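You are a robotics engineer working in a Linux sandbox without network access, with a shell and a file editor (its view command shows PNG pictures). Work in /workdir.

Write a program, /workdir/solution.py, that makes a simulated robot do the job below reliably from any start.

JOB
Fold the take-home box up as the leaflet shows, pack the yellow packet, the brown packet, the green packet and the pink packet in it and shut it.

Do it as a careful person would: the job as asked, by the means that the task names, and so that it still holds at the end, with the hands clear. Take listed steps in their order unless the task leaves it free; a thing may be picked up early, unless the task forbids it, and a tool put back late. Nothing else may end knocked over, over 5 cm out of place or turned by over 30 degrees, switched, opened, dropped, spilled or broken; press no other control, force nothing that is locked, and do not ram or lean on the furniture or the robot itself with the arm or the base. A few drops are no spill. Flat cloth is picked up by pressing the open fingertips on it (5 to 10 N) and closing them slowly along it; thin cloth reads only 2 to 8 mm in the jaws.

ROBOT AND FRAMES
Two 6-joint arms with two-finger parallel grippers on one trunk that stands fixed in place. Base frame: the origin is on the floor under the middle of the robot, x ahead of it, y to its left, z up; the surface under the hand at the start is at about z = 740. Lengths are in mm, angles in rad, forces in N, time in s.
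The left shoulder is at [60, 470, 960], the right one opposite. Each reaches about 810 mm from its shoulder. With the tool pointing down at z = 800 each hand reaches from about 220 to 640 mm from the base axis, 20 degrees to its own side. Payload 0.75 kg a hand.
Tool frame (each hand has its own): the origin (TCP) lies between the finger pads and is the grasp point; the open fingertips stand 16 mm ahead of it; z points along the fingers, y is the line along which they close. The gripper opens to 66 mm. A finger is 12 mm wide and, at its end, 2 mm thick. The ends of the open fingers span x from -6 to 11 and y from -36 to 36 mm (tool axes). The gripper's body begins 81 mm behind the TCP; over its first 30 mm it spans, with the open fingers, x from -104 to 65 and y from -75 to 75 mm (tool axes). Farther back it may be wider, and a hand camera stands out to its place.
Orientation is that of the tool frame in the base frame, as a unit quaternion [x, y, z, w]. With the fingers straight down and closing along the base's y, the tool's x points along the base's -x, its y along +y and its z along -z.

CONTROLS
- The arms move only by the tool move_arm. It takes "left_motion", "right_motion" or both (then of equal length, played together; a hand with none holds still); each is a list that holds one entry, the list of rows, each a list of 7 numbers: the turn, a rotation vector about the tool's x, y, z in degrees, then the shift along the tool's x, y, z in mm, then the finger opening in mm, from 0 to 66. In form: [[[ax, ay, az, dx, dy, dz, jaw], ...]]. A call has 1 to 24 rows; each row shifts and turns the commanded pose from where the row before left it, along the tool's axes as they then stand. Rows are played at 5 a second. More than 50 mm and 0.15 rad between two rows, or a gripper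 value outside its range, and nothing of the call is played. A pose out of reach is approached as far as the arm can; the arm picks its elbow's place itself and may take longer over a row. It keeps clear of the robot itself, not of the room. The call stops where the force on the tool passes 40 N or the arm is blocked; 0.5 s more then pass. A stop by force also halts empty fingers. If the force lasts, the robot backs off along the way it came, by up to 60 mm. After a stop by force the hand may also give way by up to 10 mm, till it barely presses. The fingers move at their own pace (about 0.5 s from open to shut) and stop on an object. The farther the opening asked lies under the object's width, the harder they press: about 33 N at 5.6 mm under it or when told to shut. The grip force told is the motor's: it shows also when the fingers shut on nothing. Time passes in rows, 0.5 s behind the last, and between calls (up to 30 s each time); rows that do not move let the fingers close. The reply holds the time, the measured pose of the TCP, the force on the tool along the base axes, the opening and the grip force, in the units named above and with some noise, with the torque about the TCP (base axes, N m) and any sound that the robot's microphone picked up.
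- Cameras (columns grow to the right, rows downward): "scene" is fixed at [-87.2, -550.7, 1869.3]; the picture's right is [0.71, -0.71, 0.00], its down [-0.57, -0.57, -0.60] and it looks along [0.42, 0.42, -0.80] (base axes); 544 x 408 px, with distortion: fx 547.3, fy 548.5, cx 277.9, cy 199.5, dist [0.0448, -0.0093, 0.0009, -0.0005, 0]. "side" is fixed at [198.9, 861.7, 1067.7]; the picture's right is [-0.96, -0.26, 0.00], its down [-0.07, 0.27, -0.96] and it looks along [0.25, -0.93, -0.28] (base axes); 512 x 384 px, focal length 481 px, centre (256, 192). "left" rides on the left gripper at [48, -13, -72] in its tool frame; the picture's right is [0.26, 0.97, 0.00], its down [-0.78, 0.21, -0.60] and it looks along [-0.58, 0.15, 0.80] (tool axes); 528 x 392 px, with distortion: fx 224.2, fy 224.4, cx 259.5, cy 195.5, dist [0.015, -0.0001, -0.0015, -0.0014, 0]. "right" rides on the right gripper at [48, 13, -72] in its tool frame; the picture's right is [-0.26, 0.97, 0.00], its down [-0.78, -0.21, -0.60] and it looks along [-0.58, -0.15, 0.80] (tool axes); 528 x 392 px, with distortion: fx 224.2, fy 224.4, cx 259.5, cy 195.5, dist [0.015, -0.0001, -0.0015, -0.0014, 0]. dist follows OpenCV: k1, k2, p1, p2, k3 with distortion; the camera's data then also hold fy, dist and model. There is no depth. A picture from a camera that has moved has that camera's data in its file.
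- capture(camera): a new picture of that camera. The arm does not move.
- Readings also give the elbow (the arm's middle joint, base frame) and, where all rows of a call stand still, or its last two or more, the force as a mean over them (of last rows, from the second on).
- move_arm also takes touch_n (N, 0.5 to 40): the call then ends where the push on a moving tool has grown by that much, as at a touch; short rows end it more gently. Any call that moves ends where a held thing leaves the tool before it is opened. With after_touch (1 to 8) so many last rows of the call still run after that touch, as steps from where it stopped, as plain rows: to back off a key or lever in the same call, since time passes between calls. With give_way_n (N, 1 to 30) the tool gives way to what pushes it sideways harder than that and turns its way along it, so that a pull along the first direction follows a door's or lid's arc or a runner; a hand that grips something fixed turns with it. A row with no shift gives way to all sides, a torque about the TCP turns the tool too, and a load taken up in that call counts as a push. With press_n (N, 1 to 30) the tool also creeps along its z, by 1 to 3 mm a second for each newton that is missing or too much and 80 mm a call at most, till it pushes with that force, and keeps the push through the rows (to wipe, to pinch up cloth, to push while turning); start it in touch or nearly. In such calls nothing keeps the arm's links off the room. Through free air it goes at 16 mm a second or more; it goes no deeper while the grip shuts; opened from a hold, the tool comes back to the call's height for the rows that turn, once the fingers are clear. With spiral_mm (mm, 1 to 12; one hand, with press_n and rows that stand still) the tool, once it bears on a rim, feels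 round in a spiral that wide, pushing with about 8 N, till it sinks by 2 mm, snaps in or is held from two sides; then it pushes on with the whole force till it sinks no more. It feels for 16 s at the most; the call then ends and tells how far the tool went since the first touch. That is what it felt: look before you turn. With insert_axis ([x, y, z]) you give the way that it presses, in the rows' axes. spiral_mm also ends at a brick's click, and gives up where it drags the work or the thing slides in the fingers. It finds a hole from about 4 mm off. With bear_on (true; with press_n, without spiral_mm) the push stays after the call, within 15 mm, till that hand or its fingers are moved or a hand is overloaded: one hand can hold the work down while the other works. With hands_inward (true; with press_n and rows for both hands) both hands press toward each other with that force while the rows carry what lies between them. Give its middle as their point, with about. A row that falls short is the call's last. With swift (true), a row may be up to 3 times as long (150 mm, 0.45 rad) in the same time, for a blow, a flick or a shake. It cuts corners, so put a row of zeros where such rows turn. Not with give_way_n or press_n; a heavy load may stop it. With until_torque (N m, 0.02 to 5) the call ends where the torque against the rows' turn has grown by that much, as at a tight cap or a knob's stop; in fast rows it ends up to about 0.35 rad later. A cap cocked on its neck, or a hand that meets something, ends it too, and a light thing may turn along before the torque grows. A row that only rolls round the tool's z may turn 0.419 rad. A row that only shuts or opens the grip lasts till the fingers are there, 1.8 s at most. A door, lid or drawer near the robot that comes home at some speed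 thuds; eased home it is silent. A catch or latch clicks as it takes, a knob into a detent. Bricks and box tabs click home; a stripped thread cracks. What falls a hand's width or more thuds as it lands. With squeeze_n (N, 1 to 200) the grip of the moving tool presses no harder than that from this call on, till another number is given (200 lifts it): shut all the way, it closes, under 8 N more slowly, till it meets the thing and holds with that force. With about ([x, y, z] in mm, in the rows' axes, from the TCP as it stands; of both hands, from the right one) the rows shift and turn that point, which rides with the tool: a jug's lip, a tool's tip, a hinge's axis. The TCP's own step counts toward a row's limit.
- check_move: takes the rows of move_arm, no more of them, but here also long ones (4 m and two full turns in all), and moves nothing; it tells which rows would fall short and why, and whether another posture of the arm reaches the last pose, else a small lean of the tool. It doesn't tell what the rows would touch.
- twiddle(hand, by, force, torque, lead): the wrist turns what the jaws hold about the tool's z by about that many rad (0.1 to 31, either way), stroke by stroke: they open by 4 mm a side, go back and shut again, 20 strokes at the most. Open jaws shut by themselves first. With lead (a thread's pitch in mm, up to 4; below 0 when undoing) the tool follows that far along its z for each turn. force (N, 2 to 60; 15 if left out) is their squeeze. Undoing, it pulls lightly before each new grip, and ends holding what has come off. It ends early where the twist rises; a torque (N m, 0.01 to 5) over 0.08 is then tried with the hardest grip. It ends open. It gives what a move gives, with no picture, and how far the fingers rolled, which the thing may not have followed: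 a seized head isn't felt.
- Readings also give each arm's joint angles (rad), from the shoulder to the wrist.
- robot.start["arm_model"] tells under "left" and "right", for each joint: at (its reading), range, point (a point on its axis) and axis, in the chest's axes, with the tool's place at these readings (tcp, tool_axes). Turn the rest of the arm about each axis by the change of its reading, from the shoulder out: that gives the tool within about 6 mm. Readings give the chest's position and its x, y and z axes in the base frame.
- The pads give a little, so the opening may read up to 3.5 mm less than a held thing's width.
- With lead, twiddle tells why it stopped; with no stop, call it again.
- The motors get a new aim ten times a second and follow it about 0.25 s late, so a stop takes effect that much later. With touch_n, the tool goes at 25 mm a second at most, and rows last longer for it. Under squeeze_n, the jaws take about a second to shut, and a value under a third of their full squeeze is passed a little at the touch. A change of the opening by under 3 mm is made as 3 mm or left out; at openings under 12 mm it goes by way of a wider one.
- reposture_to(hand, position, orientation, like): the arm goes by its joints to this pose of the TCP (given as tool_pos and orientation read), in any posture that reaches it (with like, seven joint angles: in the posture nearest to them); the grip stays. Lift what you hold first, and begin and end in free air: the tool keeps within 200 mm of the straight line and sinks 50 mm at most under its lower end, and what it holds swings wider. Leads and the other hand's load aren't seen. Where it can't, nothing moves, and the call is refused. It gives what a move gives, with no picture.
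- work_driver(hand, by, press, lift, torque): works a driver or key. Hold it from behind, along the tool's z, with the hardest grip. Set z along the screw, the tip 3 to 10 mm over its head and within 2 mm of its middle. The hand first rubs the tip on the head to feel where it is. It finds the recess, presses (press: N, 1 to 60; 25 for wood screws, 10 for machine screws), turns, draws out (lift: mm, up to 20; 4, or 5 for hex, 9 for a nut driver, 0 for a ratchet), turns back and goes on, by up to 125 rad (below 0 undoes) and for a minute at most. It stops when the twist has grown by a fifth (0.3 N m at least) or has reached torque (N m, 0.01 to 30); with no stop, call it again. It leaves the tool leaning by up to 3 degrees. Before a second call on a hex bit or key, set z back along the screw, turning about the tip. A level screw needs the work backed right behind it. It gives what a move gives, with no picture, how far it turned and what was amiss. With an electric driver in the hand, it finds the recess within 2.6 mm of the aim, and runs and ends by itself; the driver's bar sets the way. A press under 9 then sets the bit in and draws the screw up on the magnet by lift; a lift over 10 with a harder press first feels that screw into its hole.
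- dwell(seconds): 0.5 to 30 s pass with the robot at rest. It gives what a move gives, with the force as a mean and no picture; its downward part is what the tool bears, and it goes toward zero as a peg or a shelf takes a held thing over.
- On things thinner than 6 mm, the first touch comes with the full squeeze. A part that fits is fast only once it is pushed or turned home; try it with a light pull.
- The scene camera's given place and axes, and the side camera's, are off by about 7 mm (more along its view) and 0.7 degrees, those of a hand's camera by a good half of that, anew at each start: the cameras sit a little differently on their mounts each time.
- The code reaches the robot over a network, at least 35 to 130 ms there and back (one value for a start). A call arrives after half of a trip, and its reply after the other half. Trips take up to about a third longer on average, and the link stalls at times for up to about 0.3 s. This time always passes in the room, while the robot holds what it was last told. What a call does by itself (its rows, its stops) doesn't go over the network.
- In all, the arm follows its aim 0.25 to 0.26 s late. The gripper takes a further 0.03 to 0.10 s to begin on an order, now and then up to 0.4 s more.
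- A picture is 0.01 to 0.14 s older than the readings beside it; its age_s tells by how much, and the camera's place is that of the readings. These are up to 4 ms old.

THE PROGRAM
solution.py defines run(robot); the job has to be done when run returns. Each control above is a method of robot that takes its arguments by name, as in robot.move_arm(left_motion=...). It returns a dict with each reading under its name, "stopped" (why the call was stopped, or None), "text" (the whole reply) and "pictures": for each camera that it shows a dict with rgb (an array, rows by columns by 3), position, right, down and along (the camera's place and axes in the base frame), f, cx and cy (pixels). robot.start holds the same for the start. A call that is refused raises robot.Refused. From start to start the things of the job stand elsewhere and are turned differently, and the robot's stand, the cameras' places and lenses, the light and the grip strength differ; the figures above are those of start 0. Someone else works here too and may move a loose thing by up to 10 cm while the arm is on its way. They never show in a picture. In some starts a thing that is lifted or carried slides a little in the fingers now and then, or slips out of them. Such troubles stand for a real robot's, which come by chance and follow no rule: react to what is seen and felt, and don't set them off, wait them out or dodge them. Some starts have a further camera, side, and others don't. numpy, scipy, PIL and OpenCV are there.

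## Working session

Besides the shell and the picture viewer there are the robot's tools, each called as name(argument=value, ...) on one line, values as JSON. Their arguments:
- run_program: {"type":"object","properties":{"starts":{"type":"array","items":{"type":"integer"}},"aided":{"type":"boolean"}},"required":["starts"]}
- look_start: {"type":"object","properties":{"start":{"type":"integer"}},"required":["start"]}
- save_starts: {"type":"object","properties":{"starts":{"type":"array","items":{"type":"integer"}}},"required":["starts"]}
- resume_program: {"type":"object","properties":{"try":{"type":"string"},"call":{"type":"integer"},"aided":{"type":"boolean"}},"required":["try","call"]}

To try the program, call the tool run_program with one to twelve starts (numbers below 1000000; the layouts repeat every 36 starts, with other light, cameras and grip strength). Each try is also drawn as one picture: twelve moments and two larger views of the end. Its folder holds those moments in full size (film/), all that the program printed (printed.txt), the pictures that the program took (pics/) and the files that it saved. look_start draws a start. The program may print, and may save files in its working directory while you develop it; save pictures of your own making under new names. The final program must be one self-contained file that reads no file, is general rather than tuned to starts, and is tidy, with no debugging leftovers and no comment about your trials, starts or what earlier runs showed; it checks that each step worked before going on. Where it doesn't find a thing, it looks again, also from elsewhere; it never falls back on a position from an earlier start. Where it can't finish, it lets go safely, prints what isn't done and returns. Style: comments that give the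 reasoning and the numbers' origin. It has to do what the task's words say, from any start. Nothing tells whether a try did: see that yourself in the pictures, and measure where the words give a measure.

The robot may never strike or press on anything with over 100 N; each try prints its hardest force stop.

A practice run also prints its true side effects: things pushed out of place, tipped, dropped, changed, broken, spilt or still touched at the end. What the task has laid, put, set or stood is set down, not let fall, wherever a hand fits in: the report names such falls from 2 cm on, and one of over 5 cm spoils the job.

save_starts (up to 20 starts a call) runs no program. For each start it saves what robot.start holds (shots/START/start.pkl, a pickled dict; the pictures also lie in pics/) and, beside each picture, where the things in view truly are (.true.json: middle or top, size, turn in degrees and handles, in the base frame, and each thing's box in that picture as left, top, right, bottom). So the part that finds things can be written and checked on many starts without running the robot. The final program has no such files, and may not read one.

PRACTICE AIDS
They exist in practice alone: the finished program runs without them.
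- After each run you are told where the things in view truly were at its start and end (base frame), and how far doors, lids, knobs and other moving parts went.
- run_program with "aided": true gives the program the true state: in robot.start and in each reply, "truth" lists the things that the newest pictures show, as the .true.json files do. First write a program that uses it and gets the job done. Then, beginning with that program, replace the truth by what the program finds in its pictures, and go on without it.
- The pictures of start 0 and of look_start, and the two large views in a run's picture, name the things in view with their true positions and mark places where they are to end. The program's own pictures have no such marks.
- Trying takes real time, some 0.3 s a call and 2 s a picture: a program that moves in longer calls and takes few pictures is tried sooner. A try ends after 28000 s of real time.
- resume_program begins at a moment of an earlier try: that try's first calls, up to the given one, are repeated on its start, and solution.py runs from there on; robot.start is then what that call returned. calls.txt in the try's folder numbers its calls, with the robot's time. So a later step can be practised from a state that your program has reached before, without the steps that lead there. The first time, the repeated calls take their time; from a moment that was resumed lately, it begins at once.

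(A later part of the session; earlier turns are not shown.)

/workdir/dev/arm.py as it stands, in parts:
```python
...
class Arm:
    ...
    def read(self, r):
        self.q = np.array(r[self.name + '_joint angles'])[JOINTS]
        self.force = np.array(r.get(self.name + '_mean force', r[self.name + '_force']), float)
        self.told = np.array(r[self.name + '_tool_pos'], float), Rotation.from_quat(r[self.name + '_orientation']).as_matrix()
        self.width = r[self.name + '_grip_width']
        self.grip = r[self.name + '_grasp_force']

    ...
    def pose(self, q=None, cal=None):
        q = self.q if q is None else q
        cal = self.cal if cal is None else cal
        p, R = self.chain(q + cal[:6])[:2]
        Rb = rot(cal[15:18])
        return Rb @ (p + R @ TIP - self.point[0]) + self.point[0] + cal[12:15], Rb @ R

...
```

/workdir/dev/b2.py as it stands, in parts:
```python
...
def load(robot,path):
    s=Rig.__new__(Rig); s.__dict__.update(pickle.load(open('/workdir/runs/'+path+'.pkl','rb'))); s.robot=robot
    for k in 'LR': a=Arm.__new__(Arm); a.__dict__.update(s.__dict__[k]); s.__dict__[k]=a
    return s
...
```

```bash
mkdir -p /workdir/src; cd /workdir/src; cat > 1_base.py <<'E'
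"""Fold a take-home box from its flat blank, pack four packets in it and shut it.

Units are mm, N and s; angles are in degrees, except for joints and rotation vectors (rad).
Most moves are laid out in the box's own frame: its origin is on the table under the middle of
the box's base, u points away from the robot, v from the front wall to the lid, z up.
"""
from collections import namedtuple

import cv2
import numpy as np
from scipy.optimize import least_squares
from scipy.spatial.transform import Rotation

TABLE = 740.0                       # height of the table top, from the job's description
U, V, UP = np.eye(3)
NONE = np.zeros(3)


class Trouble(Exception):
    """A step didn't go as meant: back off, look, and try it again."""


class GiveUp(Exception):
    """The job can't be finished."""


# ------------------------------------------------------------------------------------ geometry

def vec(*values):
    return np.array(values, float)


def norm(v):
    return float(np.linalg.norm(v))


def unit(v):
    return np.asarray(v, float) / (norm(v) + 1e-12)


def rot(w):
    """The matrix of a rotation vector."""
    angle = norm(w)
    x, y, z = unit(w)
    k = np.array([[0, -z, y], [z, 0, -x], [-y, x, 0]])
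    return np.eye(3) + np.sin(angle) * k + (1 - np.cos(angle)) * k @ k


def logrot(matrix):
    return Rotation.from_matrix(matrix).as_rotvec()


def turn(axis, degrees):
    return rot(axis * np.radians(degrees))


def squared(columns):
    """The rotation matrix nearest to three rounded axes."""
    return Rotation.from_matrix(np.array(columns, float).T).as_matrix()


def arc(start, towards, degrees):
    """The direction that far from `start` on the way to `towards`, and the way it is moving."""
    c, s = np.cos(np.radians(degrees)), np.sin(np.radians(degrees))
    return start * c + towards * s, towards * c - start * s


def heading(v):
    return np.degrees(np.arctan2(v[1], v[0]))


def wrap(degrees, period=360):
    return (degrees + period / 2) % period - period / 2


class Place:
    """A frame that lies on the table: x, y and the turn about the vertical."""

    def __init__(self, x, y, yaw):
        self.pose = vec(x, y, yaw)

    @property
    def axes(self):
        return turn(UP, self.pose[2])

    @property
    def origin(self):
        return vec(self.pose[0], self.pose[1], TABLE)

    def world(self, points):
        return np.asarray(points, float) @ self.axes.T + self.origin

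    def local(self, points):
        return (points - self.origin) @ self.axes


E
cat > 2_box.py <<'E'
# ------------------------------------------------------------------------------------- the box
# The blank's measures are taken from pictures of it. The card is 3 mm thick and creases about
# its middle plane. "Near" and "far" are as seen from the robot.

CARD = 3.0
MID = CARD / 2
Panel = namedtuple('Panel', 'parent crease out length outline cuts')


def blank_panels():
    """Each panel: its parent, a point on its crease, the way it lies from there when flat, how
    far it reaches, its (convex) outline in the flat blank and the lines along which it is cut."""
    panels = {}

    def add(name, parent, crease, out, outline, cut, more=()):
        outline = np.array(outline, float)
        cuts = [(outline[i], outline[(i + 1) % len(outline)]) for i in cut]
        cuts += [(vec(*a), vec(*b)) for a, b in more]
        length = ((outline - crease) @ out[:2]).max()
        panels[name] = Panel(parent, vec(*crease, MID), out, length, outline, cuts)

    def strip(v0, half0, v1, half1):
        return [(-half0, v0), (half0, v0), (half1, v1), (-half1, v1)]

    add('base', None, (0, 0), V, strip(-86.5, 91.5, 86.5, 91.5), ())
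    for s, hand in ((-1, 'near'), (1, 'far')):
        def flip(*points):
            return [(s * u, v) for u, v in points]
        side = hand + ' side'
        add(side, 'base', (s * 91.5, 0), s * U,
            flip((91.5, -83.2), (135, -83.2), (135, 83.2), (91.5, 83.2)), [1])
        add(hand + ' front ear', side, (s * 113.5, -83.2), -V,
            flip((94.3, -83.2), (94.3, -138.7), (123.3, -138.7), (133, -119.3), (133, -83.2)),
            [1, 2, 3])
        add(hand + ' back ear', side, (s * 113.5, 83.2), V,
            flip((94.3, 83.2), (94.3, 133.4), (123.3, 133.4), (133, 114), (133, 83.2)), [1, 2, 3])
    add('front wall', 'base', (0, -86.5), -V, strip(-86.5, 91.5, -129.6, 91.5), [1, 3])
    add('wall top', 'front wall', (0, -129.6), -V, strip(-129.6, 88.8, -136.3, 88.3), ())
    add('inner wall', 'wall top', (0, -136.3), -V, strip(-136.3, 88.3, -176.2, 85.6), [1, 3],
        [((a, v), (b, v)) for a, b, v in ((-85.6, -67.5, -176.2), (-65, -34, -179.1),
                                          (-31.5, 31.5, -176.2), (34, 65, -179.1),
                                          (67.5, 85.6, -176.2))])
    add('back wall', 'base', (0, 86.5), V, strip(86.5, 91.5, 129.8, 91.5), [1, 3])
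    add('lid', 'back wall', (0, 129.8), V, strip(129.8, 86.8, 293, 86.8), ())
    for s, hand in ((-1, 'near'), (1, 'far')):
        curve = ((86.8, 135.7), (93, 136.8), (101, 143), (111, 154.5), (121, 174), (121, 272),
                 (86.8, 285))
        add(hand + ' wing', 'lid', (s * 86.8, 220), s * U, [(s * u, v) for u, v in curve],
            [1, 2, 3, 4, 5])
    add('flap', 'lid', (0, 293), V, strip(293, 81.7, 328, 69.3), [1, 2, 3])
    return panels


PANELS = blank_panels()
NAMES = list(PANELS)
SLOTS = [((s * 31.5, v), (s * 68, v), way) for s in (-1, 1) for v, way in ((-82.1, 1), (-77.6, -1))]


def carried_by(name):
    """The panel and all that hang on it."""
    return [name] + [n for child, p in PANELS.items() if p.parent == name for n in carried_by(child)]


class Box(Place):
    """Where the box lies, and the angle of each crease (0 is flat, 90 is as in the shut box)."""

    def __init__(self, x, y, yaw, angles=None):
        super().__init__(x, y, yaw)
        self.angle = dict(angles or dict.fromkeys(NAMES[1:], 0.0))

    def copy(self):
        return Box(*self.pose, self.angle)

    def frames(self):
        """For each panel the rotation and shift that take it from the flat blank to the room."""
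        frames = {'base': (self.axes, self.origin)}
        for name in NAMES[1:]:
            panel = PANELS[name]
            axes, shift = frames[panel.parent]
            fold = turn(np.cross(panel.out, UP), self.angle[name])
            frames[name] = axes @ fold, shift + axes @ (panel.crease - fold @ panel.crease)
        return frames

    def corners(self, name):
        axes, shift = self.frames()[name]
        outline = PANELS[name].outline
        return np.c_[outline, np.full(len(outline), MID)] @ axes.T + shift


def edge_marks(spacing=5.0):
    """Points along the cut edges and creases: place, outward way, panel, and whether it is cut."""
    marks = []

    def add(a, b, out, panel, cut):
        length = norm(b - a)
        count = max(1, round((length - 4) / spacing))
        for k in range(count):
            point = a + (b - a) * (2 + (k + 0.5) / count * (length - 4)) / length
            marks.append((vec(*point, MID), vec(*out, 0), NAMES.index(panel), cut))

    for name, panel in PANELS.items():
        for a, b in panel.cuts:
            out = unit([b[1] - a[1], a[0] - b[0]])
            add(a, b, out * np.sign(out @ (a - panel.outline.mean(0))), name, True)
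        if panel.parent:
            root = [p for p in panel.outline if abs((p - panel.crease[:2]) @ panel.out[:2]) < 0.1]
            add(root[0], root[-1], -panel.out[:2], name, False)
    for a, b, way in SLOTS:
        add(vec(*a), vec(*b), (0, way), 'base', True)
    return [np.array(column) for column in zip(*marks)]


MARK_AT, MARK_OUT, MARK_PANEL, MARK_CUT = edge_marks()


E
cd ..; cat > t10.py <<'E'
for f in('1_base','2_box'): exec(open(f'src/{f}.py').read())
print(len(MARK_AT),MARK_CUT.sum(),{n:round(p.length,1) for n,p in PANELS.items()})
E
python3 t10.py; python3 - <<'E'
import pickle
D=pickle.load(open('/workdir/runs/004_start3/log.pkl','rb')); print(D.keys(),len(D['log']),D['log'][0].keys())
E
```

```text
685 327 {'base': np.float64(86.5), 'near side': np.float64(43.5), 'near front ear': np.float64(55.5), 'near back ear': np.float64(50.2), 'far side': np.float64(43.5), 'far front ear': np.float64(55.5), 'far back ear': np.float64(50.2), 'front wall': np.float64(43.1), 'wall top': np.float64(6.7), 'inner wall': np.float64(39.9), 'back wall': np.float64(43.3), 'lid': np.float64(163.2), 'near wing': np.float64(34.2), 'far wing': np.float64(34.2), 'flap': np.float64(35.0)}
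dict_keys(['log', 'start']) 66 dict_keys(['h', 'qc', 'r'])
```

```bash
cd /workdir; ls; ls src dev; cat src/1_base.py; cat src/2_box.py
```

```text
b.sh
dev
mont.py
pics
runs
shots
solution.py
src
start0
t1.py
t10.py
t2.py
t3.py
t4.py
t5.py
t6.py
t7.py
t8.py
t9.py
truthutil.py
v
dev:
arm.py
b2.py
base.py
e1.py
e10.py
e11.py
e12.py
e13.py
e14.py
e15.py
e16.py
e17.py
e18.py
e19.py
e2.py
e3.py
e4.py
e5.py
e6.py
e7.py
e8.py
e9.py
geo.py
kin.py
mkcal.py
vis0.py

src:
1_base.py
2_box.py
"""Fold a take-home box from its flat blank, pack four packets in it and shut it.

Units are mm, N and s; angles are in degrees, except for joints and rotation vectors (rad).
Most moves are laid out in the box's own frame: its origin is on the table under the middle of
the box's base, u points away from the robot, v from the front wall to the lid, z up.
"""
from collections import namedtuple

import cv2
import numpy as np
from scipy.optimize import least_squares
from scipy.spatial.transform import Rotation

TABLE = 740.0                       # height of the table top, from the job's description
U, V, UP = np.eye(3)
NONE = np.zeros(3)


class Trouble(Exception):
    """A step didn't go as meant: back off, look, and try it again."""


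class GiveUp(Exception):
    """The job can't be finished."""


# ------------------------------------------------------------------------------------ geometry

def vec(*values):
    return np.array(values, float)


def norm(v):
    return float(np.linalg.norm(v))


def unit(v):
    return np.asarray(v, float) / (norm(v) + 1e-12)


def rot(w):
    """The matrix of a rotation vector."""
    angle = norm(w)
    x, y, z = unit(w)
    k = np.array([[0, -z, y], [z, 0, -x], [-y, x, 0]])
    return np.eye(3) + np.sin(angle) * k + (1 - np.cos(angle)) * k @ k


def logrot(matrix):
    return Rotation.from_matrix(matrix).as_rotvec()


def turn(axis, degrees):
    return rot(axis * np.radians(degrees))


def squared(columns):
    """The rotation matrix nearest to three rounded axes."""
    return Rotation.from_matrix(np.array(columns, float).T).as_matrix()


def arc(start, towards, degrees):
    """The direction that far from `start` on the way to `towards`, and the way it is moving."""
    c, s = np.cos(np.radians(degrees)), np.sin(np.radians(degrees))
    return start * c + towards * s, towards * c - start * s


def heading(v):
    return np.degrees(np.arctan2(v[1], v[0]))


def wrap(degrees, period=360):
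    return (degrees + period / 2) % period - period / 2


class Place:
    """A frame that lies on the table: x, y and the turn about the vertical."""

    def __init__(self, x, y, yaw):
        self.pose = vec(x, y, yaw)

    @property
    def axes(self):
        return turn(UP, self.pose[2])

    @property
    def origin(self):
        return vec(self.pose[0], self.pose[1], TABLE)

    def world(self, points):
        return np.asarray(points, float) @ self.axes.T + self.origin

    def local(self, points):
        return (points - self.origin) @ self.axes


# ------------------------------------------------------------------------------------- the box
# The blank's measures are taken from pictures of it. The card is 3 mm thick and creases about
# its middle plane. "Near" and "far" are as seen from the robot.

CARD = 3.0
MID = CARD / 2
Panel = namedtuple('Panel', 'parent crease out length outline cuts')


def blank_panels():
    """Each panel: its parent, a point on its crease, the way it lies from there when flat, how
    far it reaches, its (convex) outline in the flat blank and the lines along which it is cut."""
    panels = {}

    def add(name, parent, crease, out, outline, cut, more=()):
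        outline = np.array(outline, float)
        cuts = [(outline[i], outline[(i + 1) % len(outline)]) for i in cut]
        cuts += [(vec(*a), vec(*b)) for a, b in more]
        length = ((outline - crease) @ out[:2]).max()
        panels[name] = Panel(parent, vec(*crease, MID), out, length, outline, cuts)

    def strip(v0, half0, v1, half1):
        return [(-half0, v0), (half0, v0), (half1, v1), (-half1, v1)]

    add('base', None, (0, 0), V, strip(-86.5, 91.5, 86.5, 91.5), ())
    for s, hand in ((-1, 'near'), (1, 'far')):
        def flip(*points):
            return [(s * u, v) for u, v in points]
        side = hand + ' side'
        add(side, 'base', (s * 91.5, 0), s * U,
            flip((91.5, -83.2), (135, -83.2), (135, 83.2), (91.5, 83.2)), [1])
        add(hand + ' front ear', side, (s * 113.5, -83.2), -V,
            flip((94.3, -83.2), (94.3, -138.7), (123.3, -138.7), (133, -119.3), (133, -83.2)),
            [1, 2, 3])
        add(hand + ' back ear', side, (s * 113.5, 83.2), V,
            flip((94.3, 83.2), (94.3, 133.4), (123.3, 133.4), (133, 114), (133, 83.2)), [1, 2, 3])
    add('front wall', 'base', (0, -86.5), -V, strip(-86.5, 91.5, -129.6, 91.5), [1, 3])
    add('wall top', 'front wall', (0, -129.6), -V, strip(-129.6, 88.8, -136.3, 88.3), ())
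    add('inner wall', 'wall top', (0, -136.3), -V, strip(-136.3, 88.3, -176.2, 85.6), [1, 3],
        [((a, v), (b, v)) for a, b, v in ((-85.6, -67.5, -176.2), (-65, -34, -179.1),
                                          (-31.5, 31.5, -176.2), (34, 65, -179.1),
                                          (67.5, 85.6, -176.2))])
    add('back wall', 'base', (0, 86.5), V, strip(86.5, 91.5, 129.8, 91.5), [1, 3])
    add('lid', 'back wall', (0, 129.8), V, strip(129.8, 86.8, 293, 86.8), ())
    for s, hand in ((-1, 'near'), (1, 'far')):
        curve = ((86.8, 135.7), (93, 136.8), (101, 143), (111, 154.5), (121, 174), (121, 272),
                 (86.8, 285))
        add(hand + ' wing', 'lid', (s * 86.8, 220), s * U, [(s * u, v) for u, v in curve],
            [1, 2, 3, 4, 5])
    add('flap', 'lid', (0, 293), V, strip(293, 81.7, 328, 69.3), [1, 2, 3])
    return panels


PANELS = blank_panels()
NAMES = list(PANELS)
SLOTS = [((s * 31.5, v), (s * 68, v), way) for s in (-1, 1) for v, way in ((-82.1, 1), (-77.6, -1))]


def carried_by(name):
    """The panel and all that hang on it."""
    return [name] + [n for child, p in PANELS.items() if p.parent == name for n in carried_by(child)]


class Box(Place):
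    """Where the box lies, and the angle of each crease (0 is flat, 90 is as in the shut box)."""

    def __init__(self, x, y, yaw, angles=None):
        super().__init__(x, y, yaw)
        self.angle = dict(angles or dict.fromkeys(NAMES[1:], 0.0))

    def copy(self):
        return Box(*self.pose, self.angle)

    def frames(self):
        """For each panel the rotation and shift that take it from the flat blank to the room."""
        frames = {'base': (self.axes, self.origin)}
        for name in NAMES[1:]:
            panel = PANELS[name]
            axes, shift = frames[panel.parent]
            fold = turn(np.cross(panel.out, UP), self.angle[name])
            frames[name] = axes @ fold, shift + axes @ (panel.crease - fold @ panel.crease)
        return frames

    def corners(self, name):
        axes, shift = self.frames()[name]
        outline = PANELS[name].outline
        return np.c_[outline, np.full(len(outline), MID)] @ axes.T + shift


def edge_marks(spacing=5.0):
    """Points along the cut edges and creases: place, outward way, panel, and whether it is cut."""
    marks = []

    def add(a, b, out, panel, cut):
        length = norm(b - a)
        count = max(1, round((length - 4) / spacing))
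        for k in range(count):
            point = a + (b - a) * (2 + (k + 0.5) / count * (length - 4)) / length
            marks.append((vec(*point, MID), vec(*out, 0), NAMES.index(panel), cut))

    for name, panel in PANELS.items():
        for a, b in panel.cuts:
            out = unit([b[1] - a[1], a[0] - b[0]])
            add(a, b, out * np.sign(out @ (a - panel.outline.mean(0))), name, True)
        if panel.parent:
            root = [p for p in panel.outline if abs((p - panel.crease[:2]) @ panel.out[:2]) < 0.1]
            add(root[0], root[-1], -panel.out[:2], name, False)
    for a, b, way in SLOTS:
        add(vec(*a), vec(*b), (0, way), 'base', True)
    return [np.array(column) for column in zip(*marks)]


MARK_AT, MARK_OUT, MARK_PANEL, MARK_CUT = edge_marks()
```

```bash
cd /workdir; cat dev/arm.py; cat dev/geo.py; cat b.sh
```

```text
import numpy as np
from scipy.spatial.transform import Rotation

TABLE = 740.0
TIP = np.array([3.5, 0.0, 16.0])
JOINTS = [0, 1, 3, 4, 5, 6]
STIFF = np.array([145.0, 300, 296, 54, 90, 10])
UP = np.array([0.0, 0.0, 1.0])

def vec(*a):
    return np.array(a, float)

def unit(v):
    v = np.asarray(v, float)
    return v / (np.linalg.norm(v) + 1e-12)

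def rot(v):
    v = np.asarray(v, float)
    a = np.sqrt(v @ v)
    if a < 1e-12:
        return np.eye(3)
    x, y, z = v / a
    k = np.array([[0, -z, y], [z, 0, -x], [-y, x, 0]])
    return np.eye(3) + np.sin(a) * k + (1 - np.cos(a)) * k @ k

def rx(d): return rot([np.radians(d), 0, 0])
def ry(d): return rot([0, np.radians(d), 0])
def rz(d): return rot([0, 0, np.radians(d)])

def logrot(R):
    return Rotation.from_matrix(R).as_rotvec()

def axes(z, y):
    z = unit(z)
    y = unit(np.asarray(y, float) - z * (z @ y))
    return np.array([np.cross(y, z), y, z]).T

class Arm:
    holding = heavy = False
    def __init__(self, name, start):
        m = start['arm_model'][name]
        chest = vec(0, 0, 960)
        self.name = name
        self.q0 = np.array(m['at'])[JOINTS]
        self.axis = np.array([unit(m['axis'][j]) for j in JOINTS])
        self.point = np.array(m['point'])[JOINTS] + chest
        self.range = np.array(m['range'])[JOINTS]
        self.p0 = np.array(m['tcp']) + chest
        self.R0 = Rotation.from_matrix(np.array(m['tool_axes']).T).as_matrix()
        self.cal = np.zeros(18)
        self.bias = np.zeros(6)
        self.read(start)
        self.cmd = (np.array(start[name + '_tool_pos'], float), Rotation.from_quat(start[name + '_orientation']).as_matrix())
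        self.qc = self.q.copy()
        self.aim = self.pose()
        self.jaw = 66.0
        self.dir = np.zeros(6)
        self.push = np.zeros(3)

    def read(self, r):
        self.q = np.array(r[self.name + '_joint angles'])[JOINTS]
        self.force = np.array(r.get(self.name + '_mean force', r[self.name + '_force']), float)
        self.told = np.array(r[self.name + '_tool_pos'], float), Rotation.from_quat(r[self.name + '_orientation']).as_matrix()
        self.width = r[self.name + '_grip_width']
        self.grip = r[self.name + '_grasp_force']

    def chain(self, q):
        R, t, A, P = np.eye(3), np.zeros(3), [], []
        for j in range(6):
            A.append(R @ self.axis[j])
            P.append(R @ self.point[j] + t)
            Rj = rot(self.axis[j] * (q[j] - self.q0[j]))
            t = t + R @ (self.point[j] - Rj @ self.point[j])
            R = R @ Rj
        return R @ self.p0 + t, R @ self.R0, np.array(A), np.array(P)

    def pose(self, q=None, cal=None):
        q = self.q if q is None else q
        cal = self.cal if cal is None else cal
        p, R = self.chain(q + cal[:6])[:2]
        Rb = rot(cal[15:18])
        return Rb @ (p + R @ TIP - self.point[0]) + self.point[0] + cal[12:15], Rb @ R

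    def solve(self, tip, R, q, n=30):
        Rb = rot(self.cal[15:18])
        R = Rb.T @ R
        p = Rb.T @ (tip - self.point[0] - self.cal[12:15]) + self.point[0] - R @ TIP
        q = np.array(q, float)
        for _ in range(n):
            p1, R1, A, P = self.chain(q + self.cal[:6])
            e = np.r_[p - p1, 200 * logrot(R @ R1.T)]
            if e @ e < 1e-3:
                break
            J = np.vstack([np.cross(A, p1 - P).T, 200 * A.T])
            d = np.linalg.solve(J.T @ J + np.eye(6) * (4 + 0.05 * (e @ e)), J.T @ e)
            q = np.clip(q + d, self.range[:, 0] + .04, self.range[:, 1] - .04)
        return q, np.sqrt(e @ e)

    def posture(self, tip, R):
        best = None
        turn = np.arctan2(*(tip - self.point[0])[1::-1])
        for roll in (self.q[5], -1.8, 0, 1.8):
            q, err = self.solve(tip, R, vec(self.q0[0] + self.axis[0, 2] * (turn - np.arctan2(*(self.p0 - self.point[0])[1::-1])), .7, 1.3, 0, .9, roll), 40)
            cost = err + abs(q[3]) + 3 * (q[4] < 0) + .1 * abs(q[5] - self.q[5])
            if best is None or cost < best[0]:
                best = cost, q, err
            if err < 1 and q[4] > 0 and abs(q[3]) < 1.6:
                break
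        return best[1:]

    def swing(self, tip, R, jaw=None, step=45.0):
        p0, R0 = self.aim
        jaw = self.jaw if jaw is None else jaw
        qa, qb = self.solve(p0, R0, self.q)[0], self.posture(tip, R)[0]
        n = int(max(1, np.ceil(max(np.linalg.norm(tip - p0) / step, np.linalg.norm(qb - qa) / .14))))
        return [(p0 + (tip - p0) * k / n, self.pose(qa + (qb - qa) * k / n)[1] if k < n else R, self.jaw + (jaw - self.jaw) * k / n, np.zeros(3)) for k in range(1, n + 1)]

    def band(self, q):
        p, _, _, P = self.chain(q)
        r = lambda x: np.linalg.norm((x - P[0])[:2])
        g = (0.8 * r(P[2]) + r(P[4]) + 0.4 * r(p)) / 1000
        return vec(0, 14.7 - 27.5 * g, -4, 0, 3.4, 0) * 1e-3 + self.bias, vec(2.9, 7.8 + 14.5 * g, 6.4, 4.7, 3.5, 3.5) * 1e-3

    def give(self, q, push):
        p, R, A, P = self.chain(q)
        return np.cross(A, p + R @ TIP - P) @ push / 1000 / STIFF

    def line(self, tip, R=None, jaw=None, step=40.0, turn=0.11, push=(0, 0, 0), start=None):
        p0, R0, j0, f0 = (*self.aim, self.jaw, self.push) if start is None else start
        R = R0 if R is None else R
        jaw = j0 if jaw is None else jaw
        push = np.asarray(push, float)
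        w = logrot(R0.T @ R)
        n = int(max(1, np.ceil(max(np.linalg.norm(tip - p0) / step, np.linalg.norm(w) / turn))))
        return [(p0 + (tip - p0) * k / n, R0 @ rot(w * k / n), j0 + (jaw - j0) * k / n, f0 + (push - f0) * k / n) for k in range(1, n + 1)]

    def rows(self, path):
        """One list of rows for each pose of the path."""
        out, q, worst = [], self.q.copy(), 0
        last = q + self.give(q, self.push)
        for tip, R, jaw, push in path:
            q, err = self.solve(tip, R, q)
            qd = q + self.give(q, push)
            worst = max(worst, err)
            mid, half = self.band(qd)
            d = qd - last
            if not self.holding:
                self.dir = np.where(abs(d) > 1e-5, np.clip(d / 0.001, -1, 1), self.dir)
            if self.heavy:
                self.dir[1] = 1
            self.qc = qd + mid + half * self.dir
            last = qd
            p0, R0 = self.cmd
            self.cmd = p1, R1 = self.chain(self.qc)[:2]
            w = logrot(R0.T @ R1)
            n = int(max(1, np.ceil(max(np.linalg.norm(p1 - p0) / 49, np.linalg.norm(w) / .147))))
            out.append([[float(x) for x in (*np.degrees(w / n), *((R0 @ rot(w * k / n)).T @ (p1 - p0) / n), np.clip(jaw, 0, 66))] for k in range(n)])
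            self.aim, self.jaw, self.push = (tip, R), jaw, np.asarray(push, float)
        self.qd = q
        if worst > 3:
            print('  REACH', self.name, np.round(tip), round(worst, 1))
        return out

    def learn(self):
        err = np.clip(self.qd - self.q, -.03, .03)
        self.bias += err * (abs(self.dir) > .99) * 0.8

    def resync(self):
        self.qc = self.q.copy()
        self.cmd = self.told
        self.aim, self.push, self.dir, self.qd = self.pose(), np.zeros(3), np.zeros(6), self.q.copy()
        self.holding = False
from scipy.spatial import cKDTree
def _shell(f,h0,h1,st=5):
    P=[]
    for h in np.linspace(h0,h1,int((h1-h0)/st)+2):
        x0,x1,y0,y1=f(h); X=np.linspace(x0,x1,int((x1-x0)/st)+2); Y=np.linspace(y0,y1,int((y1-y0)/st)+2)
        P+=[(x,y,-h) for x in X for y in Y if h in(h0,h1) or x in(x0,x1) or y in(y0,y1)]
    return np.array(P)
_FING=np.vstack([_shell(lambda h:(-6-.4*h,5+.25*h,.07*h,1.5+.42*h),0,65,3),_shell(lambda h:(-26,26,3,30),62,97)])
def _body(cy): return {'rail':_shell(lambda h:(-22,22,-75,75),97,123),'cam':_shell(lambda h:(35,65,cy-15,cy+15),75,110),'dummy':_shell(lambda h:(-104,-20,-22,22),115,160),'motor':_shell(lambda h:(-25,25,-35,35),123,216,8)}
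_BODY={'left':_body(-13),'right':_body(13)}
def handpts(a,tip,R,jaw,q=None):
    D=dict(_BODY[a.name]); D['f+']=_FING+[0,jaw/2,0]; D['f-']=_FING*[1,-1,1]-[0,jaw/2,0]
    D={k:v@R.T+tip for k,v in D.items()}
    if q is not None:
        P=a.chain(q)[3]; w=tip-R[:,2]*216; d=unit(P[2]-w); n=unit(np.cross(d,UP)); m=np.cross(d,n)
        D['fore']=np.array([w+d*t+30*(n*np.cos(b)+m*np.sin(b)) for t in range(-20,300,12) for b in np.arange(0,6.28,.5)])
    return D
def gap(A,B):
    ka=[k for k,v in A.items() for _ in v]; kb=[k for k,v in B.items() for _ in v]
    d,i=cKDTree(np.vstack(list(B.values()))).query(np.vstack(list(A.values()))); j=d.argmin()
    return round(float(d[j]),1),ka[j],kb[i[j]]
cat dev/arm.py dev/geo.py dev/b2.py dev/$1.py > solution.py
```

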